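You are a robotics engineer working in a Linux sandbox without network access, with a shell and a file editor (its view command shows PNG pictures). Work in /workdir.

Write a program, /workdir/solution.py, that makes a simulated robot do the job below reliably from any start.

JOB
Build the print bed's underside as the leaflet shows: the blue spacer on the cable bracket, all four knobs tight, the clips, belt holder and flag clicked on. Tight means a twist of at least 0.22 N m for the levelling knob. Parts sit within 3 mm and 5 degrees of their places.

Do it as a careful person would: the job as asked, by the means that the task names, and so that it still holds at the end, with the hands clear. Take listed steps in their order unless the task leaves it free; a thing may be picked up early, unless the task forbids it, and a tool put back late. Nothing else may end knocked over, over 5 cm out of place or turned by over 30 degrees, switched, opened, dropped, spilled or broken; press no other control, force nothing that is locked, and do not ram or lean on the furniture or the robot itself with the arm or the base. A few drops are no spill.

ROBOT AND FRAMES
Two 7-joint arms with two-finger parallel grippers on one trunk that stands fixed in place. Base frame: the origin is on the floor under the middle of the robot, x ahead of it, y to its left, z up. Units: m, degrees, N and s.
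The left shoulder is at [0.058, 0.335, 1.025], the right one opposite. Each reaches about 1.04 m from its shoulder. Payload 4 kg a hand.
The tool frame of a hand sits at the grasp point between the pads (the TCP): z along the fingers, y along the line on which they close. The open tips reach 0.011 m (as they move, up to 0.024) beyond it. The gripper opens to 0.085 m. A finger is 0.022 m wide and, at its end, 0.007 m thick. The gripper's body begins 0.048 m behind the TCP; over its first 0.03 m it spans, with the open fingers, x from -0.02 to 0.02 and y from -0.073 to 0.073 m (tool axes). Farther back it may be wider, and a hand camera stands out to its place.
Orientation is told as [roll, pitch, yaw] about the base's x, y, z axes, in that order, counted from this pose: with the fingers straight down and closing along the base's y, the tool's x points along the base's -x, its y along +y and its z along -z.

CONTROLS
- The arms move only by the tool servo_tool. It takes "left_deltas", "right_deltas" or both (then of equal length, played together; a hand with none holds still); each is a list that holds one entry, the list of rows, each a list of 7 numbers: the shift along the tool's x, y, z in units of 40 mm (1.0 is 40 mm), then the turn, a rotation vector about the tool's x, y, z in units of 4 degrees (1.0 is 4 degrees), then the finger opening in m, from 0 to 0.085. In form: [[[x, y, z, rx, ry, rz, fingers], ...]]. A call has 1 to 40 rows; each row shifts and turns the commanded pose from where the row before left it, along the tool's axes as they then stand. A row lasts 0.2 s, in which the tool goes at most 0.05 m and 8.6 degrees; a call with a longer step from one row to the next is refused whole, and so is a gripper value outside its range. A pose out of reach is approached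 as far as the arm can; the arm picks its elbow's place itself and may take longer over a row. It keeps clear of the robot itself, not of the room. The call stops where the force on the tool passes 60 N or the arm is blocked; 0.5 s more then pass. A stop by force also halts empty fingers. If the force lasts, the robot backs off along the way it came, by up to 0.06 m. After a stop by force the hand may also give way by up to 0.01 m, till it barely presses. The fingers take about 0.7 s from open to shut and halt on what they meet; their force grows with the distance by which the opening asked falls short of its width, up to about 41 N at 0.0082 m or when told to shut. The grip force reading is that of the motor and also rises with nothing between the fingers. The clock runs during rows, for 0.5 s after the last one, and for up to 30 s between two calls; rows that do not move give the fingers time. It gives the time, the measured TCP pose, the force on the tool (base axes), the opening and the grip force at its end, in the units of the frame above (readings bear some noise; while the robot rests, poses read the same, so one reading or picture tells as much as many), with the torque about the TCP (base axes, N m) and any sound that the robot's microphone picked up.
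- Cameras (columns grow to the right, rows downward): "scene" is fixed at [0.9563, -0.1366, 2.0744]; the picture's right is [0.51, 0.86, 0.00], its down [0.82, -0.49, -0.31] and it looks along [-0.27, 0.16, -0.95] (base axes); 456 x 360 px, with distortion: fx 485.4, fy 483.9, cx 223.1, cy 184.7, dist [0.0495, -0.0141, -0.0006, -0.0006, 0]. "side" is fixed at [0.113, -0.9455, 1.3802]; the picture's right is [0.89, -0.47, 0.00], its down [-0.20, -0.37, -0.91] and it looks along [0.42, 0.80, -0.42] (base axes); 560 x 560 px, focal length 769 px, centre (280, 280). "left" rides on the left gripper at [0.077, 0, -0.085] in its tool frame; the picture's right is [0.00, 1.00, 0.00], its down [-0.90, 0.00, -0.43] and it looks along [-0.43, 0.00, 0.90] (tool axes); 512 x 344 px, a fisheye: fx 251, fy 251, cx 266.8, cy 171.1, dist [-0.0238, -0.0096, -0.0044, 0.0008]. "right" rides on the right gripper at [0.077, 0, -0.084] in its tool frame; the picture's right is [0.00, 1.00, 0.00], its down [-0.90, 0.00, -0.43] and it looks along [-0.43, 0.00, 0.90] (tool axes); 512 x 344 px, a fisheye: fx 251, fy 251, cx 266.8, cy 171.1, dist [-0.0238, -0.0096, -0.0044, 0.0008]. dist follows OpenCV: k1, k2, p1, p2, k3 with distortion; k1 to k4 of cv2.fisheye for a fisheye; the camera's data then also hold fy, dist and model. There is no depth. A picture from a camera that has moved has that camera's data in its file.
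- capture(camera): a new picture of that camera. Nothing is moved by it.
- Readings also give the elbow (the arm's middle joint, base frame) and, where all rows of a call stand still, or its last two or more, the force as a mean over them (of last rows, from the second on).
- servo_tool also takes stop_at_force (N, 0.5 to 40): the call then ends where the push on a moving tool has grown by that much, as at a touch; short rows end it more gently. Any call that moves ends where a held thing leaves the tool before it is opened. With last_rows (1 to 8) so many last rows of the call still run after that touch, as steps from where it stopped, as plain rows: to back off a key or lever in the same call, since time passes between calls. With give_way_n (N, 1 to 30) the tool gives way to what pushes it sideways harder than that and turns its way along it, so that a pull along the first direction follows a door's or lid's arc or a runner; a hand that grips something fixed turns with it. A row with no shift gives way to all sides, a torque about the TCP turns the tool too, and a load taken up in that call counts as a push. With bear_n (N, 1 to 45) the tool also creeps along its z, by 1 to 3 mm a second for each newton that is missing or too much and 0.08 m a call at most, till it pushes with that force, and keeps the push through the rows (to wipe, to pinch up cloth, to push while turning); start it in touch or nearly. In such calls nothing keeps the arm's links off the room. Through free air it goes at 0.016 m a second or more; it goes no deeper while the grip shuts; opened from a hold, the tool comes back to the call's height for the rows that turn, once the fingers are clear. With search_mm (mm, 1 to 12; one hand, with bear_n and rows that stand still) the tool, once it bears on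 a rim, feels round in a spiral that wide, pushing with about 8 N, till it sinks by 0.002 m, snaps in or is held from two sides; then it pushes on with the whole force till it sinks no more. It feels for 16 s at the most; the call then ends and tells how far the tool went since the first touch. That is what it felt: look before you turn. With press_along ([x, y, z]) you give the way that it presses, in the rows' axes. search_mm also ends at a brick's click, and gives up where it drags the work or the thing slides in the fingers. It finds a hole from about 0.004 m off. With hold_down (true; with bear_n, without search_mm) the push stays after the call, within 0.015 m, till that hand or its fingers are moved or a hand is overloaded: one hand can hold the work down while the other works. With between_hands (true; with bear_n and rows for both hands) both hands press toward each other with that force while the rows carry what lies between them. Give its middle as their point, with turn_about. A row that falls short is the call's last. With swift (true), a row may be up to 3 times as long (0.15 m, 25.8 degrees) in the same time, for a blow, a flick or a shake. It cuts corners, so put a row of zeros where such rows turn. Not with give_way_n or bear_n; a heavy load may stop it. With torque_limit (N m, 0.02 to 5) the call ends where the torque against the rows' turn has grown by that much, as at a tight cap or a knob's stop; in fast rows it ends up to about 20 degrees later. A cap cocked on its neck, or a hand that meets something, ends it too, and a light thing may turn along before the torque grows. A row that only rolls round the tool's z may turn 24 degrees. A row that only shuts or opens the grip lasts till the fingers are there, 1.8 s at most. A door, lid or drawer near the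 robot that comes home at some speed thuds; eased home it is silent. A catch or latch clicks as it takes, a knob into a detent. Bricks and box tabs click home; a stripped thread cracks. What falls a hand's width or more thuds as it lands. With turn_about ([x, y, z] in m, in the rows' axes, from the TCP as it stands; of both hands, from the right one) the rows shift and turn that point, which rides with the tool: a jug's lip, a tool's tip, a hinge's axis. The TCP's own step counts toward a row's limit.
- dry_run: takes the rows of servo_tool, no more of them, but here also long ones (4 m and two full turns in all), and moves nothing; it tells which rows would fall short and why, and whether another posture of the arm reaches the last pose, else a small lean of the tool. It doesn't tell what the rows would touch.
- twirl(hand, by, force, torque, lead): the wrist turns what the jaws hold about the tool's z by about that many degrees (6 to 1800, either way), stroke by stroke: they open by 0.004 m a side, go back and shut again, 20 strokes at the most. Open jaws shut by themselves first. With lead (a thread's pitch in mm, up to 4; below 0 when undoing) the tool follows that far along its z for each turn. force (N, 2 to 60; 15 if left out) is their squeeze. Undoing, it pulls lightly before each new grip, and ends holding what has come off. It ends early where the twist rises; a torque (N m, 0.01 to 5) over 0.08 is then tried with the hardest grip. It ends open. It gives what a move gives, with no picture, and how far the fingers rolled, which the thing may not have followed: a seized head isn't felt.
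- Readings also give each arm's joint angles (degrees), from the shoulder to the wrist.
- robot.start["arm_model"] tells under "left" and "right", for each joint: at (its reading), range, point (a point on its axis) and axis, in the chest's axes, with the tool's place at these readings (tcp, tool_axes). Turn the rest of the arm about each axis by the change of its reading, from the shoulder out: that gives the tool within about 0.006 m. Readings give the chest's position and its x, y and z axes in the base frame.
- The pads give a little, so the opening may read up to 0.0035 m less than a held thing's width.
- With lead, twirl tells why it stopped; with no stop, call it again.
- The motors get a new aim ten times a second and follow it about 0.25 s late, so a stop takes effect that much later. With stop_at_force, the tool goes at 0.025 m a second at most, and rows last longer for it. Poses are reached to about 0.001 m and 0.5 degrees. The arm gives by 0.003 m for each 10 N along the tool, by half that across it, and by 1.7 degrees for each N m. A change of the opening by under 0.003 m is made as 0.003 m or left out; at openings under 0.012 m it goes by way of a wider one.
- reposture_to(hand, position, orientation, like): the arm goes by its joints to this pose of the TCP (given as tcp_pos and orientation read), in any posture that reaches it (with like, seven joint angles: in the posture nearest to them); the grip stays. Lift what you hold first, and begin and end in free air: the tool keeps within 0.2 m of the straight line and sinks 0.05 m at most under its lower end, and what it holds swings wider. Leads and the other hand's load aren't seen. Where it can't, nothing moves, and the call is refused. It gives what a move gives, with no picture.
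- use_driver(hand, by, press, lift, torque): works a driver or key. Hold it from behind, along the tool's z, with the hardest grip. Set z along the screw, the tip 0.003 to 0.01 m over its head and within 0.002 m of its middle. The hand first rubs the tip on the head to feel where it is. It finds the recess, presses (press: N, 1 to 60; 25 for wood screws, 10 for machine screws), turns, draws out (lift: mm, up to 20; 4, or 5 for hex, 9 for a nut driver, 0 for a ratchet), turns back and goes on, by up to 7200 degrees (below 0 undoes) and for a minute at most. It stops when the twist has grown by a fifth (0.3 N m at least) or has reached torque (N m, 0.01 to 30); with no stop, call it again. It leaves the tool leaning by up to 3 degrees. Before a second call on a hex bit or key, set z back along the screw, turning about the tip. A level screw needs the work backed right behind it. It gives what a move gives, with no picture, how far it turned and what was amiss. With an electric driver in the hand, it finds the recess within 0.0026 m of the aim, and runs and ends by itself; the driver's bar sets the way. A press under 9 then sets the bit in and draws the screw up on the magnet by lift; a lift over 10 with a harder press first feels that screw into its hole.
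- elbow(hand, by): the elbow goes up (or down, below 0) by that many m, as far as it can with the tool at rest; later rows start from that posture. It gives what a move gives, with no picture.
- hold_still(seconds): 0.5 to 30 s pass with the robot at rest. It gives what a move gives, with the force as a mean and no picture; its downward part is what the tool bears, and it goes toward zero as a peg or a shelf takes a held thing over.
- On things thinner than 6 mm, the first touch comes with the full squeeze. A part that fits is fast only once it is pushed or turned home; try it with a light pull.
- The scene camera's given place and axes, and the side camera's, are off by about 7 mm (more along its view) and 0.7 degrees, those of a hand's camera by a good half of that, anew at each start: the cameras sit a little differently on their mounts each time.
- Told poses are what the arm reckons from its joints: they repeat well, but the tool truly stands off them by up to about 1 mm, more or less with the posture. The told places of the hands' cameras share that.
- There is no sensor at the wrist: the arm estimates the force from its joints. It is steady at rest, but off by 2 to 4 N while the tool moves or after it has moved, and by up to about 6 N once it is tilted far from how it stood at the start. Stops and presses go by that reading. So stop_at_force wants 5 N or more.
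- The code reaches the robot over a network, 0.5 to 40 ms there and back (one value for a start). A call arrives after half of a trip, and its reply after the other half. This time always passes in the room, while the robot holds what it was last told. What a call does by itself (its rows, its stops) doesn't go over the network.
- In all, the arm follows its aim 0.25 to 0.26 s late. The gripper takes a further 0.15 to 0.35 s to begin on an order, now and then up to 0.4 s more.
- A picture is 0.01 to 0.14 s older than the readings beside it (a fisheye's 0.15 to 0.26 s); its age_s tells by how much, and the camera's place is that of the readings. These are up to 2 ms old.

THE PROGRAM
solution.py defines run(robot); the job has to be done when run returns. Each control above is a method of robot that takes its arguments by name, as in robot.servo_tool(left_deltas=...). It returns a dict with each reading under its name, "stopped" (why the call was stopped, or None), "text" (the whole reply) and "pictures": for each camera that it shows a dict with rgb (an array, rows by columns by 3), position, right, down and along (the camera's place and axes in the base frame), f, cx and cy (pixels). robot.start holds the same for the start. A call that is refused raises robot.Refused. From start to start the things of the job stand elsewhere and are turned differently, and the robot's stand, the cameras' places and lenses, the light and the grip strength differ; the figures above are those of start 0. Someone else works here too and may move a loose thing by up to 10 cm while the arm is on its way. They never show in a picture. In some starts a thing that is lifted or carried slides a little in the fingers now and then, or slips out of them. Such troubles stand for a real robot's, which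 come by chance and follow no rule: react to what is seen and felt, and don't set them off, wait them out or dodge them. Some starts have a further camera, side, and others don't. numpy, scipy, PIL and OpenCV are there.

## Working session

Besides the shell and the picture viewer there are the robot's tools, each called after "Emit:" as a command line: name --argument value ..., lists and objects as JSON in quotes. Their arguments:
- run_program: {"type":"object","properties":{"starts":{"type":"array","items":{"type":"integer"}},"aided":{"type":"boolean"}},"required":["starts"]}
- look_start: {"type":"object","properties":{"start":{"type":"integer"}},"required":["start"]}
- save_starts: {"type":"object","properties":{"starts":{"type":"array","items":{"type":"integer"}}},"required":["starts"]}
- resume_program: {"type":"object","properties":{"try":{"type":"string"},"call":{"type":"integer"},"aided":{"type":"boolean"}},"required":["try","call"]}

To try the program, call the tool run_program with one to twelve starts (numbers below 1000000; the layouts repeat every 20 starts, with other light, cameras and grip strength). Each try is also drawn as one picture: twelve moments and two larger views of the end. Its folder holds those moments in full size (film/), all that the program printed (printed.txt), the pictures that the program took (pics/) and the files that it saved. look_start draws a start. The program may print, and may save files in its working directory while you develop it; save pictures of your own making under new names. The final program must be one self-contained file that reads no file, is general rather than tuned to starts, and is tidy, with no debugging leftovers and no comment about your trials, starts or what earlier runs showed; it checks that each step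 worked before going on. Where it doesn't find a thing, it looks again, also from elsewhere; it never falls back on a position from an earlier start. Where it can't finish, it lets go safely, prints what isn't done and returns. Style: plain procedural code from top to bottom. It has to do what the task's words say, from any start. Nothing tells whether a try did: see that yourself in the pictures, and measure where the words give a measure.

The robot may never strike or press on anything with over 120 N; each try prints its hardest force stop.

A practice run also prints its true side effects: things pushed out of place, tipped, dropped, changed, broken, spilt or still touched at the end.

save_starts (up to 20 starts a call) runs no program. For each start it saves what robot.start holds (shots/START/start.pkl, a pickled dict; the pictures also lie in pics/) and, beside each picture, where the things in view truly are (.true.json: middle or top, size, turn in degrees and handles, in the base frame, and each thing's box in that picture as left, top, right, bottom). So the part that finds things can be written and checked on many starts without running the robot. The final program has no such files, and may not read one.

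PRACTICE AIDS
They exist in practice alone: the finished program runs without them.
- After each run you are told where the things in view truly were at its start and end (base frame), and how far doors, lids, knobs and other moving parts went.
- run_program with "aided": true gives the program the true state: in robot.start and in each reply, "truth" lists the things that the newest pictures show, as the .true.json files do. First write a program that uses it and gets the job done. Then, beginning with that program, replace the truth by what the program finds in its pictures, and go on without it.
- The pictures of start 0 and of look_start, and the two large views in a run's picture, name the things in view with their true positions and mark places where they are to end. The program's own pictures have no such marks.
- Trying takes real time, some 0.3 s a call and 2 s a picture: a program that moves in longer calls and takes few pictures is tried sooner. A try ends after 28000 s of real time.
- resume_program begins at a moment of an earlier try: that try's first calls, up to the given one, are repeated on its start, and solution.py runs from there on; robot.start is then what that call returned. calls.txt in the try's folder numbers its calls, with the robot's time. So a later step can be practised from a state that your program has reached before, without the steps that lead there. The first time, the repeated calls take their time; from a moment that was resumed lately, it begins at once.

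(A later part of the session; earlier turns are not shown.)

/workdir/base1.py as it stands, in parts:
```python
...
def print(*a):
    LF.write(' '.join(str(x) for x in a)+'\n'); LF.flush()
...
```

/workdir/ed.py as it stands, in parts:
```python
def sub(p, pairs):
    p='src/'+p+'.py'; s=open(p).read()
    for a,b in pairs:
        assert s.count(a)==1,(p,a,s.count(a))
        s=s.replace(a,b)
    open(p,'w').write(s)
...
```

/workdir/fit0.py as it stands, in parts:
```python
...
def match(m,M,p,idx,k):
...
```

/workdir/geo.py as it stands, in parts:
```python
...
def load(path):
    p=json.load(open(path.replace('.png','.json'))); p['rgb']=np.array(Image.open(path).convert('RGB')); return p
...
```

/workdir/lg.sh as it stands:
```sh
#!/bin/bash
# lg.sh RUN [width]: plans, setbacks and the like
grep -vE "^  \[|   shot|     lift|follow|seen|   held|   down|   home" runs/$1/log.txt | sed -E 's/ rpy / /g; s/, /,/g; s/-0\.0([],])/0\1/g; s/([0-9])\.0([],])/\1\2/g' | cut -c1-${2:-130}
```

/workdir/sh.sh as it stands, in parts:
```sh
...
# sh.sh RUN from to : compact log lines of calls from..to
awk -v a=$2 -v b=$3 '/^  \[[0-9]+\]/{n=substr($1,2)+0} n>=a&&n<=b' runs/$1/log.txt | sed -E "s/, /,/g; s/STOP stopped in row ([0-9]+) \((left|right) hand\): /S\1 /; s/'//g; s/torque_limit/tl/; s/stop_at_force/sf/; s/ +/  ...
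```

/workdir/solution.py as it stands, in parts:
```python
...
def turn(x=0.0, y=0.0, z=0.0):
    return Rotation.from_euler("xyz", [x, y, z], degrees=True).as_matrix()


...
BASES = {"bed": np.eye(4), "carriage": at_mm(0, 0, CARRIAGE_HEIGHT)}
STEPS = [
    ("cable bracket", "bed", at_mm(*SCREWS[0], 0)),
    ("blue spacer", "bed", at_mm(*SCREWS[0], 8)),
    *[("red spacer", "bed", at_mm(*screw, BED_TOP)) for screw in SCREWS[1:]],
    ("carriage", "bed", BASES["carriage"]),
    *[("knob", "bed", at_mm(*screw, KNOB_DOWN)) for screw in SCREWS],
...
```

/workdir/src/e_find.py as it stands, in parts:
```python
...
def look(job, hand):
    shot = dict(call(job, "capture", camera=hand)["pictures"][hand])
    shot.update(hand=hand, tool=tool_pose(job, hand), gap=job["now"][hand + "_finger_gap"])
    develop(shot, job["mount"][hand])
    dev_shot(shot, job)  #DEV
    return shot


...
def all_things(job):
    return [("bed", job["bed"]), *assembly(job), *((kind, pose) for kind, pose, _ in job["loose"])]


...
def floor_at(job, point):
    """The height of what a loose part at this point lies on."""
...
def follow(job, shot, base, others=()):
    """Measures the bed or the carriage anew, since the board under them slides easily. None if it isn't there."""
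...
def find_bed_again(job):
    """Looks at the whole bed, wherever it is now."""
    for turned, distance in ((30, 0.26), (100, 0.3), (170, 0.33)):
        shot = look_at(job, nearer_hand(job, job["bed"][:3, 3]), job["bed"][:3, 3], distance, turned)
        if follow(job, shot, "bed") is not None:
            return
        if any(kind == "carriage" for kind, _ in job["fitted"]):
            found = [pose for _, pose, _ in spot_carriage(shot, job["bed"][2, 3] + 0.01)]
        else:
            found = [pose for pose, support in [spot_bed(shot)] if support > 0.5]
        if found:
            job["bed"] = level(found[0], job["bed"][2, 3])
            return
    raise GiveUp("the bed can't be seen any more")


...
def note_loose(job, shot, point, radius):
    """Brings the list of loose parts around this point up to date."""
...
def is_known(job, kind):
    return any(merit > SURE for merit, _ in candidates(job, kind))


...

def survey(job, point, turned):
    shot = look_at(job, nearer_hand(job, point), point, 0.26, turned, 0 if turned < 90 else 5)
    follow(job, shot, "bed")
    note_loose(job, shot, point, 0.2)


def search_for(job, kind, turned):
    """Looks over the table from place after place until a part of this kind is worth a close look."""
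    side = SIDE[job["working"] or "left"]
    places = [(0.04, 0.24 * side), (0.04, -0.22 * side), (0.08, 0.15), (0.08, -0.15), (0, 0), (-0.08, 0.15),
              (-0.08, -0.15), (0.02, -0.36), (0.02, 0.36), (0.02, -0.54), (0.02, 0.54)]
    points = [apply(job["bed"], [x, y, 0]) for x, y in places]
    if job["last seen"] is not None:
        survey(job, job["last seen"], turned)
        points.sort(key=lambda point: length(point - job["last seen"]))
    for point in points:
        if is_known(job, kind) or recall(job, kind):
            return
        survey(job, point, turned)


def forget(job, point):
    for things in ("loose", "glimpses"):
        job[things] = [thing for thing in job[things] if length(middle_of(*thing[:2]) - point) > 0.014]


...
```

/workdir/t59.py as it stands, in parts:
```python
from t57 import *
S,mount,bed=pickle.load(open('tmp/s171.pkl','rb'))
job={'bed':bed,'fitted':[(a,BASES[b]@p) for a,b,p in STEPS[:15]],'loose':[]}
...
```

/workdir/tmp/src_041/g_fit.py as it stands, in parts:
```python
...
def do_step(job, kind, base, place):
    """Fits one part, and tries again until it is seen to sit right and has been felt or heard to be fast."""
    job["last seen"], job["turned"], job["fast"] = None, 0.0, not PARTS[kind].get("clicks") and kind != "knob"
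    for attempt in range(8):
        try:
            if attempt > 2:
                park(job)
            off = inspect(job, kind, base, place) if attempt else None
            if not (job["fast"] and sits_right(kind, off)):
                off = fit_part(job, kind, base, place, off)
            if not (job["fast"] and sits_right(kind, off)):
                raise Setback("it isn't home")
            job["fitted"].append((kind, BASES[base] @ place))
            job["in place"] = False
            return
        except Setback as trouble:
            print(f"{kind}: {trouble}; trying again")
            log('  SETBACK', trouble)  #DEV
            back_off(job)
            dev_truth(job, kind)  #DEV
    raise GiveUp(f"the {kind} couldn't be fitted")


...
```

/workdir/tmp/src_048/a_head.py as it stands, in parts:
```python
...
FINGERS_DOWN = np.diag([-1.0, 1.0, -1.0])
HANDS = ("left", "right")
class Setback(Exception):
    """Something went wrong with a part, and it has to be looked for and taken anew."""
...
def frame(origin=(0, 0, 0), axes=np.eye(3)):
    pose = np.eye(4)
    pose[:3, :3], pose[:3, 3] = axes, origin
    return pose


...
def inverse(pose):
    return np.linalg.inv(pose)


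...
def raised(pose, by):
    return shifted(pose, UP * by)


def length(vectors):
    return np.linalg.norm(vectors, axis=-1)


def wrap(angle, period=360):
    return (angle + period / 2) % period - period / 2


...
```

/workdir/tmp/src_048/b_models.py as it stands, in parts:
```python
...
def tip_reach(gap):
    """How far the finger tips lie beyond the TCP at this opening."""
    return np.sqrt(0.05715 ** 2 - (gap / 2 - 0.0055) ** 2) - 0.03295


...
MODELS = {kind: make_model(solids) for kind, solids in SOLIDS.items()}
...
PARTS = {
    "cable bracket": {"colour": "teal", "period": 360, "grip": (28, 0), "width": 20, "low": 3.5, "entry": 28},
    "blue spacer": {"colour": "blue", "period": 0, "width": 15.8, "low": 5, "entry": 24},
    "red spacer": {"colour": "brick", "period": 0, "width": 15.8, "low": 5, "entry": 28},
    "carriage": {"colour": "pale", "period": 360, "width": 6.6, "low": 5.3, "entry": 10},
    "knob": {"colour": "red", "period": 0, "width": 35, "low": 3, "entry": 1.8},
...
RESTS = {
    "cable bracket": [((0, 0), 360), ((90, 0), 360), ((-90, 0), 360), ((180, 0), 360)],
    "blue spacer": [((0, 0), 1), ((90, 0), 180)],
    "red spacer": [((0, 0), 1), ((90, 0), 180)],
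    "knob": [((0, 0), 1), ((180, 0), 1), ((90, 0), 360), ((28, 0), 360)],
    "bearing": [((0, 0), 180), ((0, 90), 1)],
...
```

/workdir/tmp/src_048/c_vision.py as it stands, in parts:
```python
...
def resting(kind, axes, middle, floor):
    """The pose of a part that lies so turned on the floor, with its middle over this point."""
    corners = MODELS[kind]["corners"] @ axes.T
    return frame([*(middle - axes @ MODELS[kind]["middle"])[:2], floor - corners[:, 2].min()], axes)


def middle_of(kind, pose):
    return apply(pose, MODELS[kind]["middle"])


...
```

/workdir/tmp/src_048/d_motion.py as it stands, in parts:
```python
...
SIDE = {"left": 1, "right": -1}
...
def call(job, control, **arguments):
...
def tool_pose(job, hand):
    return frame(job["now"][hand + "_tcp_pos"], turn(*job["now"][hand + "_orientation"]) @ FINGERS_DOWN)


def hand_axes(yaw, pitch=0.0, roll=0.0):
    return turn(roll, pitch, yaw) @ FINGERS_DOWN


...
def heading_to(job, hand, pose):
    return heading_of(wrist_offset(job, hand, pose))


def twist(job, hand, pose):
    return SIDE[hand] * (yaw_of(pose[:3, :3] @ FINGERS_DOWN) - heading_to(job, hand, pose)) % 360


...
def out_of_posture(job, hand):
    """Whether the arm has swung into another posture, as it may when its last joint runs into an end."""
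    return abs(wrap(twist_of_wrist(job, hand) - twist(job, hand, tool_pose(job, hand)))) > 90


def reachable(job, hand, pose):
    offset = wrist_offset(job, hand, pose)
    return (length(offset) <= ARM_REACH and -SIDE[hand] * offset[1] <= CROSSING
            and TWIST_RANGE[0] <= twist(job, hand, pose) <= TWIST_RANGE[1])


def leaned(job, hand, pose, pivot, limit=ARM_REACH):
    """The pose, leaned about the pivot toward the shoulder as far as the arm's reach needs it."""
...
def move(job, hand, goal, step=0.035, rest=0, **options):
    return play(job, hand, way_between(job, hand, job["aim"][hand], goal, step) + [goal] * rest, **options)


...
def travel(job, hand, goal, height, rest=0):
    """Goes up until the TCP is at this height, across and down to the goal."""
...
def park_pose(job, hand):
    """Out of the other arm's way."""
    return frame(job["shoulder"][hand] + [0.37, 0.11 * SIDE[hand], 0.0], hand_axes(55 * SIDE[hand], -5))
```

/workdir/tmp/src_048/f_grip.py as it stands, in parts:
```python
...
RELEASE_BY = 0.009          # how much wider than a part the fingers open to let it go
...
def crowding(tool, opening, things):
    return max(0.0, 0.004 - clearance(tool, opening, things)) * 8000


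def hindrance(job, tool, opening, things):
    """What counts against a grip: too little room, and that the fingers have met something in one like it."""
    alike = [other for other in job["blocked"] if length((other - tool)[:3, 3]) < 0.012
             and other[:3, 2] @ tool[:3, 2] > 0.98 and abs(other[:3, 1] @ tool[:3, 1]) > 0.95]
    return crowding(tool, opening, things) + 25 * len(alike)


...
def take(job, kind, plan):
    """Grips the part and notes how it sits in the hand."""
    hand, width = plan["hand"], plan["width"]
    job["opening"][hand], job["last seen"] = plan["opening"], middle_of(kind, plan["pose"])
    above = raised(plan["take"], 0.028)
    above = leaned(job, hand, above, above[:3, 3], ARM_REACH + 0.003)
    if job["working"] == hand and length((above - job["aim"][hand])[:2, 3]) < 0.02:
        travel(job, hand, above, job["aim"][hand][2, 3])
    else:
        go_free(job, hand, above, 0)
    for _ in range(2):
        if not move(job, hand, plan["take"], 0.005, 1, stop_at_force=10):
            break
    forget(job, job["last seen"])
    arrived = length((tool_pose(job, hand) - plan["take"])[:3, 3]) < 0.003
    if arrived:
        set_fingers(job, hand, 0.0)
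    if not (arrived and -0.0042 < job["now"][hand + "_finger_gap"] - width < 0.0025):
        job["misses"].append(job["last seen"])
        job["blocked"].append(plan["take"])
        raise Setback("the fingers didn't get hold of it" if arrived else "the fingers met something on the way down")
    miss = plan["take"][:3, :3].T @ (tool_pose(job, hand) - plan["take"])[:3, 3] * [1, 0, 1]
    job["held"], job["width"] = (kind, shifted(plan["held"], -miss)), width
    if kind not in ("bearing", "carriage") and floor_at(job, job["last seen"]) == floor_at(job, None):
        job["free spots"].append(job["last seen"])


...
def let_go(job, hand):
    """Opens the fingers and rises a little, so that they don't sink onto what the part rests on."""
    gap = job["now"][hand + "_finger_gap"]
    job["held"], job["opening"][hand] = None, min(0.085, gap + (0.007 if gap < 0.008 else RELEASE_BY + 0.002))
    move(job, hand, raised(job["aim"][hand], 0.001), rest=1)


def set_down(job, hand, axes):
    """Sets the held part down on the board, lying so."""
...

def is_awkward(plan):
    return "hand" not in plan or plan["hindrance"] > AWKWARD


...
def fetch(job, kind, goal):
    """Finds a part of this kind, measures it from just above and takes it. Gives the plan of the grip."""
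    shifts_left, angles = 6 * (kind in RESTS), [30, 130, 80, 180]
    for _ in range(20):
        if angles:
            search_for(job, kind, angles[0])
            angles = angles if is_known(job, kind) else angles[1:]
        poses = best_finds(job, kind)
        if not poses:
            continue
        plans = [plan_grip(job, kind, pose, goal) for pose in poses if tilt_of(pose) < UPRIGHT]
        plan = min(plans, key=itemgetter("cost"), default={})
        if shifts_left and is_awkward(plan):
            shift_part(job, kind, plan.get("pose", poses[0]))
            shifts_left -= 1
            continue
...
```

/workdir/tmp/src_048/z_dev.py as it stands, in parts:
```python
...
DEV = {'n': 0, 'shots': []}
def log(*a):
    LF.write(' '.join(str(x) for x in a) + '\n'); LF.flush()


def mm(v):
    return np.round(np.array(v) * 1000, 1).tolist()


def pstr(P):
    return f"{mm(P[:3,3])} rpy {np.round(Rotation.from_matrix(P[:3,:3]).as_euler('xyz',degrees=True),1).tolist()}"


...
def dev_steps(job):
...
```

View /workdir/tmp/a.png

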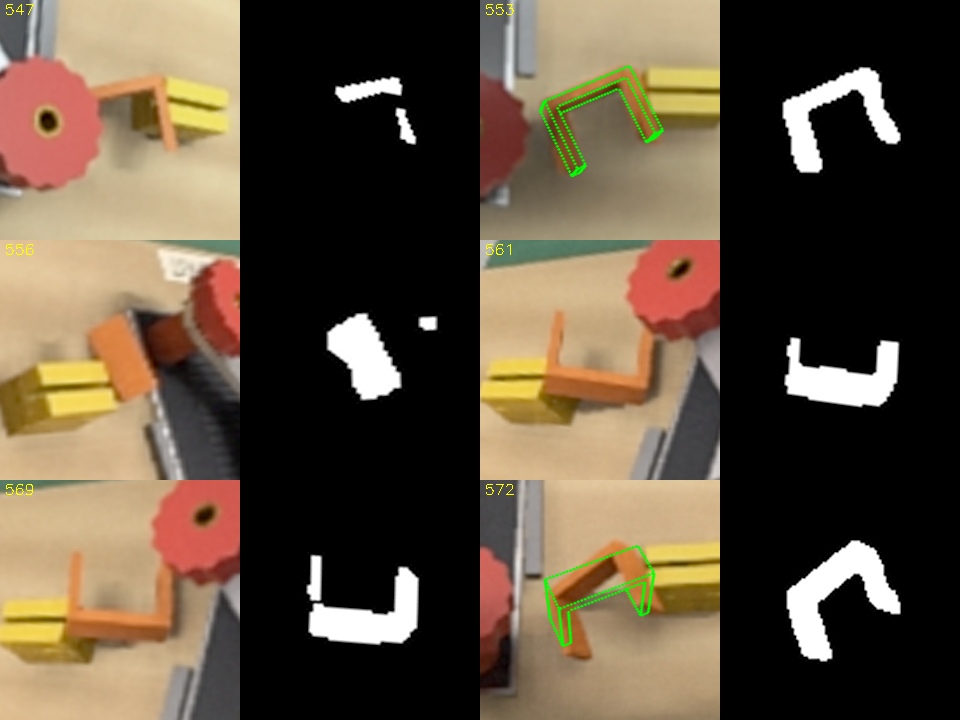

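```bash
cd /workdir && sed -n 257,335p src/g_fit.py; sed -n 1,60p src/z_dev.py | grep -n "def dev_steps" -A28; grep -n "def tip_reach" -A4 src/*.py; grep -n "def length" -A3 src/a_head.py
```

```text
    if kind == "knob":
        job["fast"] = felt_down = screw_down(job, hand, plan["pitch"])
    else:
        job["fast"] = not PARTS[kind].get("clicks") or click_home(job, hand)
        felt_down = snapped(job) or (tool_pose(job, hand) @ job["held"][1])[2, 3] < job["last seen"][2] + 0.002
        log('   home off', mm((tool_pose(job, hand) @ job["held"][1] - base_pose(job, base) @ place)[:3, 3]), job["heard"])  #DEV
        let_go(job, hand)
    above = raised(job["aim"][hand], 0.09 if kind == "carriage" else 0.05)
    move(job, hand, leaned(job, hand, above, above[:3, 3]), 0.012, 3)
    off = find_in_place(job, look(job, hand), kind, base, place)
    return off if felt_down and sits_right(kind, off) else inspect(job, kind, base, place)


def put_aside(job, hand):
    """Sets down what the hand holds, on a free spot or, if that fails, on whatever lies below."""
    (kind, held), job["width"] = job["held"], job["now"][hand + "_finger_gap"]
    axes = (tool_pose(job, hand) @ held)[:3, :3]
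    rest = max((turn(*rest) for rest, _ in RESTS.get(kind, [((0, 0), 0)])), key=lambda rest: rest[2] @ axes[2])
    try:
        set_down(job, hand, turn(z=yaw_of(axes @ rest.T)) @ rest)
    except (Setback, GiveUp) as trouble:
        print(f"{kind}: {trouble}")
        job["held"], aim = None, job["aim"][hand]
        if job["now"][hand + "_finger_gap"] > 0.002:
            move(job, hand, raised(aim, job["bed"][2, 3] + 0.02 - aim[2, 3]), 0.004, stop_at_force=8)


def back_off(job):
    """After a setback: frees the working hand, without dropping what it still holds."""
    hand = job["working"]
    if hand is None:
        return
    if job["held"]:
        job["last seen"], job["width"] = tool_pose(job, hand)[:3, 3] * [1, 1, 0] + UP * job["bed"][2, 3], 0.0
        set_fingers(job, hand, 0.0)
        if job["now"][hand + "_finger_gap"] > 0.002 and not job["in place"]:
            put_aside(job, hand)
    if job["opening"][hand] == 0:
        let_go(job, hand)
    job["held"], job["in place"] = None, False


def do_step(job, kind, base, place):
    """Fits one part, and tries again until it is seen to sit right and has been felt or heard to be fast."""
    job["last seen"], job["turned"], job["fast"] = None, 0.0, not PARTS[kind].get("clicks") and kind != "knob"
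    for attempt in range(8):
        try:
            if attempt > 2 or job["working"] and out_of_posture(job, job["working"]):
                park(job)
            off = inspect(job, kind, base, place) if attempt else None
            if not (job["fast"] and sits_right(kind, off)):
                off = fit_part(job, kind, base, place, off)
            if not (job["fast"] and sits_right(kind, off)):
                raise Setback("it isn't home")
            job["fitted"].append((kind, BASES[base] @ place))
            job["in place"] = False
            return
        except Setback as trouble:
            print(f"{kind}: {trouble}; trying again")
            log('  SETBACK', trouble)  #DEV
            back_off(job)
            dev_truth(job, kind)  #DEV
    raise GiveUp(f"the {kind} couldn't be fitted")


def straighten_bracket(job):
    """The bracket can swing on its screw until a knob clamps it."""
    kind, base, place = STEPS[0]
    for _ in range(3):
        try:
            off = inspect(job, kind, base, place)
            if off is None or abs(yaw_of(off)) < 1.8:
                return
            fit_part(job, kind, base, place, off)
        except Setback as trouble:
            print(f"{kind}: {trouble}; trying again")
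        back_off(job)


60:def dev_steps(job):
src/b_models.py:84:def tip_reach(gap):
src/b_models.py-85-    """How far the finger tips lie beyond the TCP at this opening."""
src/b_models.py-86-    return np.sqrt(0.05715 ** 2 - (gap / 2 - 0.0055) ** 2) - 0.03295
src/b_models.py-87-
src/b_models.py-88-
67:def length(vectors):
68-    return np.linalg.norm(vectors, axis=-1)
69-
70-
```

```bash
cd /workdir && python - <<'EOF'
from ed import *
sub('e_find',[
('''    follow(job, shot, "bed")
    note_loose(job, shot, point, 0.2)
''','''    follow(job, shot, "bed")
    return note_loose(job, shot, point, 0.2)
'''),
('''until a part of this kind is worth a close look."""
    side = SIDE[job["working"] or "left"]
''','''until a part of this kind is worth a close look. Gives all finds."""
    side, finds = SIDE[job["working"] or "left"], []
'''),
('''        survey(job, job["last seen"], turned)
''','''        finds += survey(job, job["last seen"], turned)
'''),
('''            return
        survey(job, point, turned)
''','''            break
        finds += survey(job, point, turned)
    return finds
''')])
sub('f_grip',[
('''    """Grips the part and notes how it sits in the hand."""
    hand, width = plan["hand"], plan["width"]
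''','''    """Grips the part and notes how it sits in the hand. Without a width in the plan, any width will do."""
    hand = plan["hand"]
'''),
('''    if not (arrived and -0.0042 < job["now"][hand + "_finger_gap"] - width < 0.0025):
''','''    gap = job["now"][hand + "_finger_gap"]
    width = plan.get("width", max(gap, 0.007))
    if not (arrived and -0.0042 < gap - width < 0.0025):
'''),
('''def is_awkward(plan):''','''def lift_away(job, kind, finds):
    """Moves a part that several views show but poorly, as when it leans on another, to where it can lie flat."""
    middles, board = np.array([middle_of(kind, pose) for other, pose, _ in finds if other == kind]), floor_at(job, None)
    group = max((middles[length(middles - middle) < 0.014] for middle in middles), key=len, default=[])
    if len(group) < 3 or floor_at(job, group.mean(0)) != board or PARTS[kind]["colour"] == "pale":
        return
    pose, plans = resting(kind, np.eye(3), group.mean(0), board), []
    forget(job, group.mean(0))
    things, opening = all_things(job), length(np.ptp(MODELS[kind]["corners"], axis=0)) + RELEASE_BY
    for hand, yaw, pitch in product(HANDS, range(0, 360, 15), (0, 10, 20)):
        axes = hand_axes(yaw, pitch)
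        tips = np.r_[group.mean(0)[:2], board + 0.002 + 0.011 * abs(axes[2, 0])]
        tool = frame(tips - axes[:, 2] * tip_reach(0), axes)
        if reachable(job, hand, raised(tool, 0.015)):
            against = hindrance(job, tool, opening, things) + crowding(tool, opening / 2, things)
            plans.append({"cost": against + 0.3 * pitch, "hand": hand, "pose": pose, "opening": opening, "take": tool,
                          "hindrance": against, "held": inverse(tool) @ pose})
    plan = min(plans, key=itemgetter("cost"), default={})
    log('  lift away', len(group), mm(group.mean(0)), plan.get("hand"), plan.get("cost"), plan and pstr(plan["take"]))  #DEV
    if not is_awkward(plan):
        take(job, kind, plan)
        set_down(job, plan["hand"], np.eye(3))


def is_awkward(plan):'''),
('''            search_for(job, kind, angles[0])
            angles = angles if is_known(job, kind) else angles[1:]
''','''            finds += search_for(job, kind, angles[0])
        if angles and not is_known(job, kind):
            angles = angles[1:]
            if shifts_left and len(angles) in (1, 2):
                lift_away(job, kind, finds)
'''),
('''    shifts_left, angles = 6 * (kind in RESTS), [30, 130, 80, 180]
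''','''    shifts_left, angles, finds = 6 * (kind in RESTS), [30, 130, 80, 180], []
''')])
EOF
sed -n 60,95p src/z_dev.py; cat o6.py | head -30; python - <<'EOF'
import pickle,numpy as np
exec(open('/workdir/fb.py').read())
for k in RESTS: print(k, np.round(length(np.ptp(MODELS[k]["corners"], axis=0)),3))
EOF
```

```text
def dev_steps(job):
    if RESUME:
        n, state = pickle.loads(bytes.fromhex(RESUME))
        job.update(state); DEV['n'] = n
    else:
        calibrate_cameras(job)
    dev_order(job)
    return STEPS[len(job['fitted']):]


def dev_order(job):
    del STEPS[6:]
    job['aim'] = {hand: tool_pose(job, hand) for hand in HANDS}
    job['working'] = 'left'
    job['posture']['left'] = [-27.6, 19.5, -65.9, 88.2, 17.8, 83.9, 141.0]
    job['opening'] = {hand: min(0.085, round(job['now'][hand + '_finger_gap'], 3)) for hand in HANDS}
    print(job['now']['left_joint angles'], job['now']['left_elbow'])


_park = park


def park(job):
    _park(job)
    print('parked', job['now']['left_joint angles'], job['now']['left_elbow'])
cable bracket 0.058
blue spacer 0.026
red spacer 0.029
knob 0.052
bearing 0.039
clip 0.043
flag 0.036
belt holder 0.039
```

```bash
cd /workdir && python - <<'EOF'
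from ed import *
sub('f_grip',[
('''        if angles and not is_known(job, kind):
            angles = angles[1:]
''','''            angles, finds = (angles, []) if is_known(job, kind) else (angles[1:], finds)
''')])
import pickle,numpy as np
S,mount,bed=pickle.load(open('tmp/s171.pkl','rb'))
open('o8.py','w').write(f'''def dev_steps(job):
    job['mount'] = {{'left': np.array({mount['left'].tolist()}), 'right': np.array({mount['right'].tolist()})}}
    job['bed'] = frame((0.690, 0.074, 0.749), turn(z=-0.8))
    job['fitted'] = [(a, BASES[b] @ p) for a, b, p in STEPS[:15]]
    job['free spots'] = [np.array(p) for p in [(0.827, 0.209, 0.758), (0.777, 0.225, 0.756), (0.73, 0.225, 0.758), (0.683, 0.225, 0.758), (0.636, 0.225, 0.758), (0.771, -0.073, 0.757), (0.771, -0.143, 0.757), (0.701, -0.073, 0.757), (0.701, -0.143, 0.757), (0.637, -0.202, 0.762), (0.637, -0.272, 0.762), (0.701, -0.212, 0.762)]]
    job['working'] = 'right'
    job['posture'] = {{'left': [-27.6, 19.5, -65.9, 88.2, 17.8, 83.9, 141.0], 'right': [-11.5, 16.6, -46.3, 85.4, 12.1, 82.9, 145.0]}}
    job['opening'] = {{hand: min(0.085, round(job['now'][hand + '_finger_gap'], 3)) for hand in HANDS}}
    return STEPS[15:]
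''')
EOF
python build.py - - o8.py; grep -n "arm_model" solution.py src/z_dev.py | cut -c1-160
```

```text
2043 lines
solution.py:1945:           "shoulder": {hand: np.add(start["arm_model"][hand]["point"][1], start["chest position"]) for hand in HANDS}}
```

Emit:
resume_program --try "048_start171" --call 569

```text
start 171: the program ran to its end; ended at 1441 s after 155 calls; force stops 0; side effects: none; picture: runs/050_start171/film.png
truly, at the start (base frame, m): cable bracket middle [0.827, 0.209, 0.758], turned -180.0 degrees; short bed spacer middle [0.777, 0.225, 0.756], turned -90.0 degrees; long bed spacer middle [0.73, 0.225, 0.758], turned -90.0 degrees; long bed spacer middle [0.683, 0.225, 0.758], turned -90.0 degrees; long bed spacer middle [0.636, 0.225, 0.758], turned -90.0 degrees; bed carriage middle [0.715, 0.363, 0.767], turned -90.0 degrees; linear bearing middle [0.769, -0.213, 0.76], turned -90.0 degrees; linear bearing middle [0.769, -0.273, 0.76], turned -90.0 degrees; linear bearing middle [0.701, -0.273, 0.76], turned -90.0 degrees; levelling knob middle [0.771, -0.073, 0.757], turned -90.0 degrees; levelling knob middle [0.771, -0.143, 0.757], turned -90.0 degrees; levelling knob middle [0.701, -0.073, 0.757], turned -90.0 degrees; levelling knob middle [0.701, -0.143, 0.757], turned -90.0 degrees; bearing clip middle [0.637, -0.202, 0.762], turned -90.0 degrees; bearing clip middle [0.637, -0.272, 0.762], turned -90.0 degrees; bearing clip middle [0.701, -0.212, 0.762], turned -90.0 degrees
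truly, at the end (base frame, m): cable bracket middle [0.782, 0.148, 0.758], turned -91.0 degrees; short bed spacer middle [0.766, 0.149, 0.764], turned -92.0 degrees; long bed spacer middle [0.764, -0.001, 0.762], turned -107.0 degrees; long bed spacer middle [0.614, 0.0, 0.762], turned -116.0 degrees; bed carriage middle [0.69, 0.074, 0.777], turned -91.0 degrees; linear bearing middle [0.664, 0.112, 0.786], turned -91.0 degrees; linear bearing middle [0.689, 0.037, 0.786], turned -91.0 degrees; linear bearing middle [0.717, 0.111, 0.786], turned 90.0 degrees; levelling knob middle [0.764, -0.001, 0.783], turned -75.0 degrees; levelling knob middle [0.614, 0.001, 0.783], turned -9.0 degrees; levelling knob middle [0.766, 0.149, 0.783], turned -88.0 degrees; levelling knob middle [0.616, 0.151, 0.783], turned -97.0 degrees; bearing clip middle [0.716, 0.111, 0.788], turned -91.0 degrees; bearing clip middle [0.664, 0.111, 0.788], turned -91.0 degrees; bearing clip middle [0.683, 0.224, 0.762], turned 101.0 degrees; belt holder middle [0.636, -0.073, 0.759], turned 1.0 degrees
clip: the fingers didn't get hold of it; trying again
clip: the hand didn't get where it was to go; trying again
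clip: the hand didn't get where it was to go; trying again
clip: the hand didn't get where it was to go; trying again
clip: the hand didn't get where it was to go; trying again
clip: the hand didn't get where it was to go; trying again
clip: the hand didn't get where it was to go; trying again
clip: the hand didn't get where it was to go; trying again
Stopped: the clip couldn't be fitted
While clearing the hands: the hand didn't get where it was to go
Not fitted: clip, belt holder, flag
```

```bash
cd /workdir && ./lg.sh 050_start171 170 | head -30; grep -n "lift away" runs/050_start171/log.txt | cut -c1-200; grep -n "SETBACK" runs/050_start171/log.txt | head -3
```

```text
STEP 15 clip call 0 t 1172.5
  lift away 7 [627.8,-46.6,761.8] left 0.0 [627.8,-46.6,774.9] [180,0,-75]
  set down [636,225,749] [0,0,160]
  plan left pitch 0 cost 1.1 0 take [636.3,224.3,783.6] [180,0,-2.7]
  SETBACK the fingers didn't get hold of it
   check clip 0.0 False
   check clip 0.0 False
  plan shift left cost 13.5 [650.8,242.3,754.9] [160.2,90,-22.2] take [623.3,243.5,772.1] [180,-60,-2.5]
  set down [638.1,242.8,749] [0,0,-142.5]
  plan left pitch 0 cost 2.3 0 take [638.1,242.5,783.6] [-180,0,-142.8]
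  SETBACK the hand didn't get where it was to go
  set down [683,225,749] [0,0,-168.6]
  SETBACK the hand didn't get where it was to go
  SETBACK the hand didn't get where it was to go
  SETBACK the hand didn't get where it was to go
  SETBACK the hand didn't get where it was to go
  SETBACK the hand didn't get where it was to go
  SETBACK the hand didn't get where it was to go
GAVE UP the clip couldn't be fitted
134:  lift away 7 [627.8, -46.6, 761.8] left 0.0 [627.8, -46.6, 774.9] rpy [180.0, 0.0, -75.0]
149:  SETBACK the fingers didn't get hold of it
210:  SETBACK the hand didn't get where it was to go
220:  SETBACK the hand didn't get where it was to go
```

```bash
cd /workdir && sed -n '134,149p;186,222p' runs/050_start171/log.txt | sed -E "s/, /,/g; s/ +/ /g; s/np.float64//g" | cut -c1-170; grep -n "arm_model\|shoulder" src/z_dev.py build.py | cut -c1-200; sed -n 143,168p src/d_motion.py; sed -n 1,56p src/d_motion.py | grep -v DEV
```

```text
 lift away 7 [627.8,-46.6,761.8] left 0.0 [627.8,-46.6,774.9] rpy [180.0,0.0,-75.0]
 [86] t1320.5 l 22 [627.6,-46.6,802.5] [0.1,-0.1,104.8] F [-1.6,-0.9,2.6] Tz 0.1 g 52.6 0.1 q7 56 
 [87] t1322.4 l 7 {'stop_at_force': 10} [628.1,-46.8,774.3] [0.1,-0.1,104.8] F [-2.9,0.0,3.2] Tz 0.19 g 52.6 0.1 q7 57 
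 [88] t1323.9 l 2 [628.1,-46.9,774.7] [0.1,0.0,104.8] F [-3.0,-0.2,3.4] Tz 0.2 g 25.2 42.9 q7 57 
 set down [636.0,225.0,749.0] rpy [0.0,0.0,160.0]
 [89] t1331.1 l 32 [635.4,225.1,789.1] [0.1,0.0,-94.7] F [-1.6,-0.9,1.7] Tz 0.2 g 25.2 42.8 q7 -58 
 [90] t1332.4 l 4 {'stop_at_force': 8} [635.5,225.1,774.8] [0.0,-0.2,-94.7] F [-2.2,-1.3,4.2] Tz 0.15 g 25.2 43.1 q7 -58 
 [91] t1333.8 l 2 [635.6,225.0,774.8] [0.0,-0.2,-95.2] F [-1.9,-0.7,1.9] Tz 0.06 g 36.4 0.0 q7 -57 
 [92] t1339.3 l 25 [635.8,225.3,838.4] [-0.3,-0.2,160.2] F [-0.3,-1.1,2.6] Tz 0.08 g 51.5 0.0 q7 36 
 shot 93 left
 seen [('clip',[636.3,224.3,749.0],-3,0,0.51)]
 plan left pitch 0 cost 1.1 0 take [636.3,224.3,783.6] rpy [180.0,0.0,-2.7]
 [94] t1341.6 l 7 [635.9,224.7,811.6] [0.0,0.0,177.2] F [-0.8,-0.6,1.6] Tz 0.15 g 51.5 0.0 q7 22 
 [95] t1343.5 l 7 {'stop_at_force': 10} [636.0,224.5,783.1] [0.0,0.0,177.2] F [0.0,-0.1,2.7] Tz 0.13 g 51.5 0.0 q7 23 
 [96] t1345.0 l 2 [635.8,224.1,784.8] [0.0,0.0,177.2] F [0.4,-0.3,2.9] Tz -0.01 g 0.0 33.3 q7 23 STOP stopped in row 2 (left hand): the held thing left the tool; the comm
 SETBACK the fingers didn't get hold of it
 seen [('clip',[650.8,242.3,754.9],178,90,0.78),('clip',[650.8,242.3,754.9],178,90,0.56)]
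 plan shift left cost 13.5 [650.8,242.3,754.9] rpy [160.2,90.0,-22.2] take [623.3,243.5,772.1] rpy [180.0,-60.0,-2.5]
 [113] t1374.8 l 28 [623.7,243.2,800.4] [-0.2,60.0,177.4] F [1.8,-1.7,1.6] Tz 0.38 g 42.5 0.1 q7 34 
 [114] t1376.8 l 7 {'stop_at_force': 10} [623.5,243.7,772.6] [-0.2,60.0,177.3] F [0.8,-1.7,2.3] Tz 0.37 g 42.5 0.0 q7 34 
 [115] t1378.3 l 2 [623.6,243.7,772.7] [-0.2,60.0,177.3] F [0.8,-1.6,2.3] Tz 0.36 g 32.8 42.5 q7 34 
 set down [638.1,242.8,749.0] rpy [0.0,0.0,-142.5]
 [116] t1384.5 l 24 [652.2,253.5,789.9] [-0.2,-30.0,-142.6] F [-0.9,-0.2,2.0] Tz -0.01 g 32.8 42.9 q7 130 
 [117] t1385.8 l 4 {'stop_at_force': 8} [652.6,253.7,776.3] [-0.1,-30.0,-142.6] F [-1.6,0.0,4.9] Tz 0.02 g 32.8 42.5 q7 130 
 [118] t1387.2 l 2 [652.6,253.7,776.2] [-0.1,-30.0,-142.6] F [-1.2,-0.4,2.2] Tz 0.03 g 43.9 0.1 q7 130 
 [119] t1393.5 l 29 [605.6,230.4,904.7] [-0.3,0.1,21.2] F [-0.7,-0.3,-0.1] Tz -0.04 g 43.9 0.0 q7 -48 
 [120] t1395.0 l 2 [605.7,230.4,904.6] [-0.3,0.1,21.2] F [-0.7,-0.5,0.2] Tz -0.04 g 85.3 0.0 q7 -48 
 shot 121 left
 follow bed 0.89 [689.5,73.8,748.7] rpy [0.0,0.0,-0.9]
 seen [('clip',[638.1,242.3,749.0],-142,0,0.79),('clip',[638.1,242.3,749.0],-142,0,0.56)]
 [122] t1397.8 l 8 [638.1,241.9,838.3] [0.3,0.0,37.4] F [-1.5,1.1,1.3] Tz 0.05 g 51.1 0.0 q7 -63 
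 shot 123 left
 seen [('clip',[638.1,242.5,749.0],-143,0,0.82),('clip',[638.1,242.5,749.0],-143,0,0.56)]
 plan left pitch 0 cost 2.3 0 take [638.1,242.5,783.6] rpy [-180.0,0.0,-142.8]
 [124] t1399.2 l 3 [638.4,242.1,811.0] [0.3,0.0,37.4] F [-0.6,-0.2,2.0] Tz 0.11 g 51.1 0.2 q7 -64 
 [125] t1401.1 l 7 {'stop_at_force': 10} [638.5,242.6,783.2] [-0.1,0.0,37.0] F [-1.2,-0.8,2.2] Tz 0.03 g 51.1 0.1 q7 -64 
 [126] t1402.6 l 2 [638.5,242.6,783.3] [-0.1,0.0,37.0] F [-1.5,-0.9,2.6] Tz 0.03 g 32.8 42.6 q7 -64 
 [127] t1407.5 l 31 [678.8,77.1,844.2] [0.0,0.0,150.9] F [-0.5,1.0,1.3] Tz -0.04 g 32.8 42.6 q7 -175 {'left hand out of reach,approached as far as the arm can': 'row 22 (
 [128] t1408.2 l 10 [680.1,77.5,844.5] [0.0,0.0,151.4] F [-0.7,0.8,2.1] Tz 0.02 g 32.8 43.1 q7 -176 {'left hand out of reach,approached as far as the arm can': 'row 1 (ro
 [129] t1409.0 l 10 [680.0,77.5,844.4] [0.0,0.0,151.4] F [-0.8,0.8,2.1] Tz 0.02 g 32.8 42.4 q7 -176 {'left hand out of reach,approached as far as the arm can': 'row 1 (ro
 SETBACK the hand didn't get where it was to go
 [130] t1409.9 l 2 [680.0,77.5,844.5] [0.0,0.1,151.4] F [-0.7,1.1,2.1] Tz 0.03 g 32.8 42.7 q7 -176 
 set down [683.0,225.0,749.0] rpy [0.0,0.0,-168.6]
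 [131] t1415.1 l 23 [684.6,224.8,797.2] [-0.2,0.2,11.3] F [-1.5,0.1,2.4] Tz -0.04 g 32.8 42.7 q7 -44 
 [132] t1416.4 l 4 {'stop_at_force': 8} [683.7,224.7,783.3] [-0.2,0.3,11.3] F [-1.2,0.5,4.1] Tz 0.06 g 32.8 42.9 q7 -45 
 [133] t1417.3 l 2 [683.6,224.7,783.1] [-0.2,0.3,11.3] F [-1.2,0.1,2.7] Tz 0.04 g 43.9 0.1 q7 -45 
 [134] t1425.5 l 40 [485.7,395.2,982.3] [-3.7,-0.9,126.1] F [-0.6,0.2,0.6] Tz -0.04 g 43.9 0.1 q7 175 {'left hand out of reach,approached as far as the arm can': 'row 38 
 [135] t1426.2 l 6 [484.1,394.9,982.6] [-3.8,-1.0,125.6] F [-0.4,-0.5,0.8] Tz 0.14 g 43.9 0.0 q7 176 {'left hand out of reach,approached as far as the arm can': 'row 1 (r
 [136] t1427.0 l 10 [482.5,394.8,982.2] [-3.7,-1.0,125.6] F [-0.1,-0.3,1.3] Tz 0.1 g 43.9 0.1 q7 175 {'left hand out of reach,approached as far as the arm can': 'row 1 (r
 [137] t1427.7 l 10 [481.7,394.4,982.3] [-4.0,-1.4,125.1] F [0.8,-0.3,1.5] Tz -0.02 g 43.9 0.0 q7 176 {'left hand out of reach,approached as far as the arm can': 'row 1 (
 SETBACK the hand didn't get where it was to go
 [138] t1428.4 l 9 [481.2,393.9,982.3] [-4.4,-1.2,124.7] F [-0.1,-0.2,1.4] Tz 0.07 g 43.9 0.1 q7 176 {'left hand out of reach,approached as far as the arm can': 'row 1 (r
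 [139] t1429.1 l 9 [479.5,393.5,982.0] [-4.4,-1.2,124.6] F [0.1,-0.2,1.6] Tz -0.02 g 43.9 0.0 q7 175 {'left hand out of reach,approached as far as the arm can': 'row 1 (r
src/z_dev.py:37:        d['job'] = {k: job.get(k) for k in ('held', 'bed', 'fitted', 'loose', 'mount', 'shoulder')}
def travel(job, hand, goal, height, rest=0):
    """Goes up until the TCP is at this height, across and down to the goal."""
    pace = 0.026 if job["held"] else 0.04
    for _ in range(3):
        poses = [job["aim"][hand]]
        if length((goal - poses[0])[:2, 3]) > 0.004 or length(spin_of(goal[:3, :3].T @ poses[0][:3, :3])) > 6:
            rise, fall = height - poses[0][2, 3], height - goal[2, 3]
            if rise > 0:
                top = raised(poses[0], rise)
                poses += way_between(job, hand, poses[0], leaned(job, hand, top, top[:3, 3]), 0.015)
                poses.append(poses[-1])
            if fall > 0:
                top = raised(goal, fall)
                poses += way_between(job, hand, poses[-1], leaned(job, hand, top, top[:3, 3]), pace)
                poses.append(poses[-1])
            step = 0.012 if fall > 0 else pace
        else:
            step = 0.012
        stopped = play(job, hand, poses[1:] + way_between(job, hand, poses[-1], goal, step) + [goal] * rest)
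        if not stopped and length((tool_pose(job, hand) - goal)[:3, 3]) < 0.003:
            return
        if stopped and "left the tool" not in stopped:
            break
    raise Setback("the hand didn't get where it was to go")



# ---------------------------------------------------------------- moving the arms

SIDE = {"left": 1, "right": -1}
WRIST_TO_TCP = 0.3095
ARM_REACH = 0.726
CROSSING = 0.545            # how far a wrist may go from its shoulder toward the other arm
TWIST_RANGE = (18, 295)     # of a hand's camera, away from pointing at its shoulder, within the last joint's range
CAMERA_PLACE, CAMERA_VIEW = np.array([0.077, 0, -0.085]), np.array([-0.43, 0, 0.903])


def call(job, control, **arguments):
    try:
        reply = getattr(job["robot"], control)(**arguments)
    except job["robot"].Refused as refusal:
        raise Setback(f"the robot refused: {refusal}")
    job["now"] = {**job["now"], **reply}
    job["heard"] += str(reply.get("heard", ""))
    return reply


def tool_pose(job, hand):
    return frame(job["now"][hand + "_tcp_pos"], turn(*job["now"][hand + "_orientation"]) @ FINGERS_DOWN)


def hand_axes(yaw, pitch=0.0, roll=0.0):
    return turn(roll, pitch, yaw) @ FINGERS_DOWN


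def wrist_offset(job, hand, pose):
    return apply(pose, -WRIST_TO_TCP * UP) - job["shoulder"][hand]


def stretch(job, hand, pose):
    return length(wrist_offset(job, hand, pose))


def heading_to(job, hand, pose):
    return heading_of(wrist_offset(job, hand, pose))


def twist(job, hand, pose):
    return SIDE[hand] * (yaw_of(pose[:3, :3] @ FINGERS_DOWN) - heading_to(job, hand, pose)) % 360


def twist_of_wrist(job, hand):
    """The twist, told roughly by the arm's last joint."""
    return 160 - job["now"][hand + "_joint angles"][6]


def out_of_posture(job, hand):
    """Whether the arm has swung into another posture, as it may when its last joint runs into an end."""
    return abs(wrap(twist_of_wrist(job, hand) - twist(job, hand, tool_pose(job, hand)))) > 90
```

```bash
cd /workdir && sed -n 53,80p src/e_find.py; sed -n 192,202p src/d_motion.py; python - <<'EOF'
import re,glob
exec(open('/workdir/fb.py').read())
job={"shoulder": {'left': np.array([0.0583, 0.3353, 1.0247]), 'right': np.array([0.0581, -0.3348, 1.0247])}}
for f in sorted(glob.glob('runs/0[345]*/log.txt')):
    D=[]
    for l in open(f):
        m=re.match(r'  \[(\d+)\] t\S+ ([lr]) +(\d+) (.*?)\[([-\d., ]+)\] \[([-\d., ]+)\] F .* q7 (\S+)',l)
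        if m:
            h='left' if m[2]=='l' else 'right'; o=eval(m[6]); P=frame(np.array(eval(m[5]))/1000,turn(*o)@FINGERS_DOWN)
            D.append((round(abs(wrap(160-float(m[7])-twist(job,h,P)))),int(m[1]),round(o[1]),round(twist(job,h,P))))
    if D and max(D)[0]>45: print(f[5:17],len(D),sorted(D)[-1:],[d for d in D if d[0]>45][:4])
EOF
```

```text
def go_free(job, hand, goal, rest=3):
    """Takes the empty hand to a pose, above everything, once the other arm is out of the way."""
    if job["working"] not in (hand, None):
        park(job)
    job["working"] = hand
    travel(job, hand, goal, highest(job) + 0.042 if job["bed"] is not None else 0.0, rest)


def park(job):
    hand = job["working"]
    if hand:
        go_free(job, hand, park_pose(job, hand), 0)
        job["working"] = None
        if out_of_posture(job, hand):
            call(job, "reposture_to", hand=hand, position=job["now"][hand + "_tcp_pos"],
                 orientation=job["now"][hand + "_orientation"], like=job["posture"][hand])
            job["aim"][hand] = tool_pose(job, hand)


def look_at(job, hand, point, distance, turned=30, pitch=-5):
    """A picture of the point, with the camera turned that far from the line to the shoulder."""
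    yaw = heading_of(point - job["shoulder"][hand]) + SIDE[hand] * turned
    go_free(job, hand, view_pose(job, hand, point, max(distance, 0.16 + highest(job) - point[2]), yaw, pitch), 1)
    set_fingers(job, hand, 0.085)
    return look(job, hand)


def nearer_hand(job, point):
def lookout_pose(job, hand):
    """Drawn back from the table, with all of it in the camera's view."""
    return frame(job["shoulder"][hand] + [0.42, -0.06 * SIDE[hand], 0.0], hand_axes(15 * SIDE[hand], -15))


def park_pose(job, hand):
    """Out of the other arm's way."""
    return frame(job["shoulder"][hand] + [0.37, 0.11 * SIDE[hand], 0.0], hand_axes(55 * SIDE[hand], -5))

030_start105 470 [(61, 350, 0, 280)] [(52, 317, 0, 280), (53, 318, 0, 280), (55, 321, 0, 280), (55, 322, 0, 280)]
030_start108 546 [(60, 402, 0, 280)] [(54, 367, 0, 280), (54, 368, 0, 280), (57, 371, 0, 280), (58, 372, 0, 280)]
030_start109 522 [(61, 369, 0, 260)] [(55, 335, 0, 272), (55, 336, 0, 272), (58, 339, 0, 272), (58, 340, 0, 272)]
030_start111 600 [(69, 635, 60, 161)] [(69, 633, 60, 161), (69, 634, 60, 161), (69, 635, 60, 161)]
035_start128 537 [(80, 561, 60, 185)] [(54, 357, 0, 272), (54, 358, 0, 272), (58, 361, 0, 272), (58, 362, 0, 272)]
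035_start136 489 [(62, 368, 0, 274)] [(50, 334, 0, 280), (50, 335, 0, 280), (59, 338, 0, 280), (59, 339, 0, 280)]
035_start137 490 [(62, 354, 0, 280)] [(53, 321, 0, 280), (53, 322, 0, 280), (56, 325, 0, 280), (56, 326, 0, 280)]
035_start139 584 [(73, 615, 60, 229)] [(67, 573, 60, 236), (68, 574, 60, 236), (68, 575, 60, 236), (71, 613, 60, 229)]
041_start147 418 [(62, 245, 0, 242)] [(57, 206, 0, 281), (56, 207, 0, 280), (60, 210, 0, 280), (60, 211, 0, 280)]
041_start149 384 [(61, 259, 0, 267)] [(54, 224, 0, 280), (54, 225, 0, 280), (58, 228, 0, 280), (58, 229, 0, 280)]
041_start37/ 312 [(149, 190, -10, 31)] [(46, 138, 50, 196), (138, 141, 50, 96), (137, 142, 50, 96), (138, 143, 50, 96)]
042_start37/ 14 [(125, 239, -5, 40)] [(125, 239, -5, 40)]
043_start36/ 333 [(72, 904, -30, 29)] [(61, 903, -30, 29), (72, 904, -30, 29), (67, 905, -30, 29)]
049_start171 501 [(61, 374, 0, 280)] [(53, 341, 0, 280), (53, 342, 0, 280), (57, 345, 0, 281), (57, 346, 0, 280)]
050_start171 123 [(178, 126, 0, 46)] [(47, 66, 5, 130), (47, 67, 5, 130), (58, 89, 0, 276), (58, 90, 0, 276)]
```

```bash
cd /workdir && python - <<'EOF'
from ed import *
sub('e_find',[
('''def go_free(job, hand, goal, rest=3):''','''def regain_posture(job, hand):
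    """Draws the hand back without twisting it, and lets the arm go by its joints to the posture that it began in."""
    above, goal = raised(job["aim"][hand], 0.08), park_pose(job, hand)
    move(job, hand, leaned(job, hand, above, above[:3, 3]), 0.015, 1)
    yaw = heading_to(job, hand, goal) + SIDE[hand] * twist(job, hand, job["aim"][hand])
    move(job, hand, frame(goal[:3, 3], hand_axes(yaw)))
    if length((tool_pose(job, hand) - goal)[:3, 3]) > 0.1:
        raise Setback("the hand can't be drawn back")
    orientation = Rotation.from_matrix(goal[:3, :3] @ FINGERS_DOWN).as_euler("xyz", degrees=True)
    call(job, "reposture_to", hand=hand, position=goal[:3, 3].tolist(), orientation=orientation.tolist(),
         like=job["posture"][hand])
    job["aim"][hand] = tool_pose(job, hand)


def go_free(job, hand, goal, rest=3):'''),
('''    job["working"] = hand
    travel(''','''    job["working"] = hand
    if out_of_posture(job, hand):
        regain_posture(job, hand)
    travel('''),
('''    hand = job["working"]
    if hand:
        go_free(job, hand, park_pose(job, hand), 0)
        job["working"] = None
        if out_of_posture(job, hand):
            call(job, "reposture_to", hand=hand, position=job["now"][hand + "_tcp_pos"],
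                 orientation=job["now"][hand + "_orientation"], like=job["posture"][hand])
            job["aim"][hand] = tool_pose(job, hand)
''','''    if job["working"]:
        go_free(job, job["working"], park_pose(job, job["working"]), 0)
        job["working"] = None
''')])
sub('g_fit',[('''if attempt > 2 or job["working"] and out_of_posture(job, job["working"]):''','if attempt > 2:')])
EOF
grep -n "FINGERS_DOWN =\|import" src/a_head.py; python build.py - - o8.py
```

```text
6:from functools import partial
7:from itertools import permutations, product
8:from operator import itemgetter
10:import cv2
11:import numpy as np
12:from scipy.spatial.transform import Rotation
15:FINGERS_DOWN = np.diag([-1.0, 1.0, -1.0])
2054 lines
```

Emit:
resume_program --try "048_start171" --call 569

```text
start 171: the program ran to its end; ended at 1581 s after 253 calls; force stops 0; side effects: heatbed clip2 on the floor; picture: runs/051_start171/film.png
truly, at the start (base frame, m): cable bracket middle [0.827, 0.209, 0.758], turned -180.0 degrees; short bed spacer middle [0.777, 0.225, 0.756], turned -90.0 degrees; long bed spacer middle [0.73, 0.225, 0.758], turned -90.0 degrees; long bed spacer middle [0.683, 0.225, 0.758], turned -90.0 degrees; long bed spacer middle [0.636, 0.225, 0.758], turned -90.0 degrees; bed carriage middle [0.715, 0.363, 0.767], turned -90.0 degrees; linear bearing middle [0.769, -0.213, 0.76], turned -90.0 degrees; linear bearing middle [0.769, -0.273, 0.76], turned -90.0 degrees; linear bearing middle [0.701, -0.273, 0.76], turned -90.0 degrees; levelling knob middle [0.771, -0.073, 0.757], turned -90.0 degrees; levelling knob middle [0.771, -0.143, 0.757], turned -90.0 degrees; levelling knob middle [0.701, -0.073, 0.757], turned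 -90.0 degrees; levelling knob middle [0.701, -0.143, 0.757], turned -90.0 degrees; bearing clip middle [0.637, -0.202, 0.762], turned -90.0 degrees; bearing clip middle [0.637, -0.272, 0.762], turned -90.0 degrees; bearing clip middle [0.701, -0.212, 0.762], turned -90.0 degrees
truly, at the end (base frame, m): cable bracket middle [0.782, 0.148, 0.758], turned -91.0 degrees; short bed spacer middle [0.766, 0.149, 0.764], turned -92.0 degrees; long bed spacer middle [0.764, -0.001, 0.762], turned -107.0 degrees; long bed spacer middle [0.614, 0.0, 0.762], turned -116.0 degrees; bed carriage middle [0.69, 0.074, 0.777], turned -91.0 degrees; linear bearing middle [0.664, 0.112, 0.786], turned -91.0 degrees; linear bearing middle [0.689, 0.037, 0.786], turned -91.0 degrees; linear bearing middle [0.717, 0.111, 0.786], turned 90.0 degrees; levelling knob middle [0.764, -0.001, 0.783], turned -75.0 degrees; levelling knob middle [0.614, 0.001, 0.783], turned -9.0 degrees; levelling knob middle [0.766, 0.149, 0.783], turned -88.0 degrees; levelling knob middle [0.616, 0.151, 0.783], turned -97.0 degrees; bearing clip middle [0.716, 0.111, 0.788], turned -91.0 degrees; bearing clip middle [0.664, 0.111, 0.788], turned -91.0 degrees; bearing clip middle [0.517, -0.322, 0.006], turned 151.0 degrees; belt holder middle [0.642, -0.071, 0.759], turned 4.0 degrees
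clip: the fingers met something on the way down; trying again
clip: the fingers didn't get hold of it; trying again
clip: it slipped out of the fingers; trying again
solution.py:1889: UserWarning: Gimbal lock detected. Setting third angle to zero since it is not possible to uniquely determine all angles.
  set_down(job, hand, turn(z=yaw_of(axes @ rest.T)) @ rest)
Stopped: no clip can be found and taken
Not fitted: clip, belt holder, flag
```

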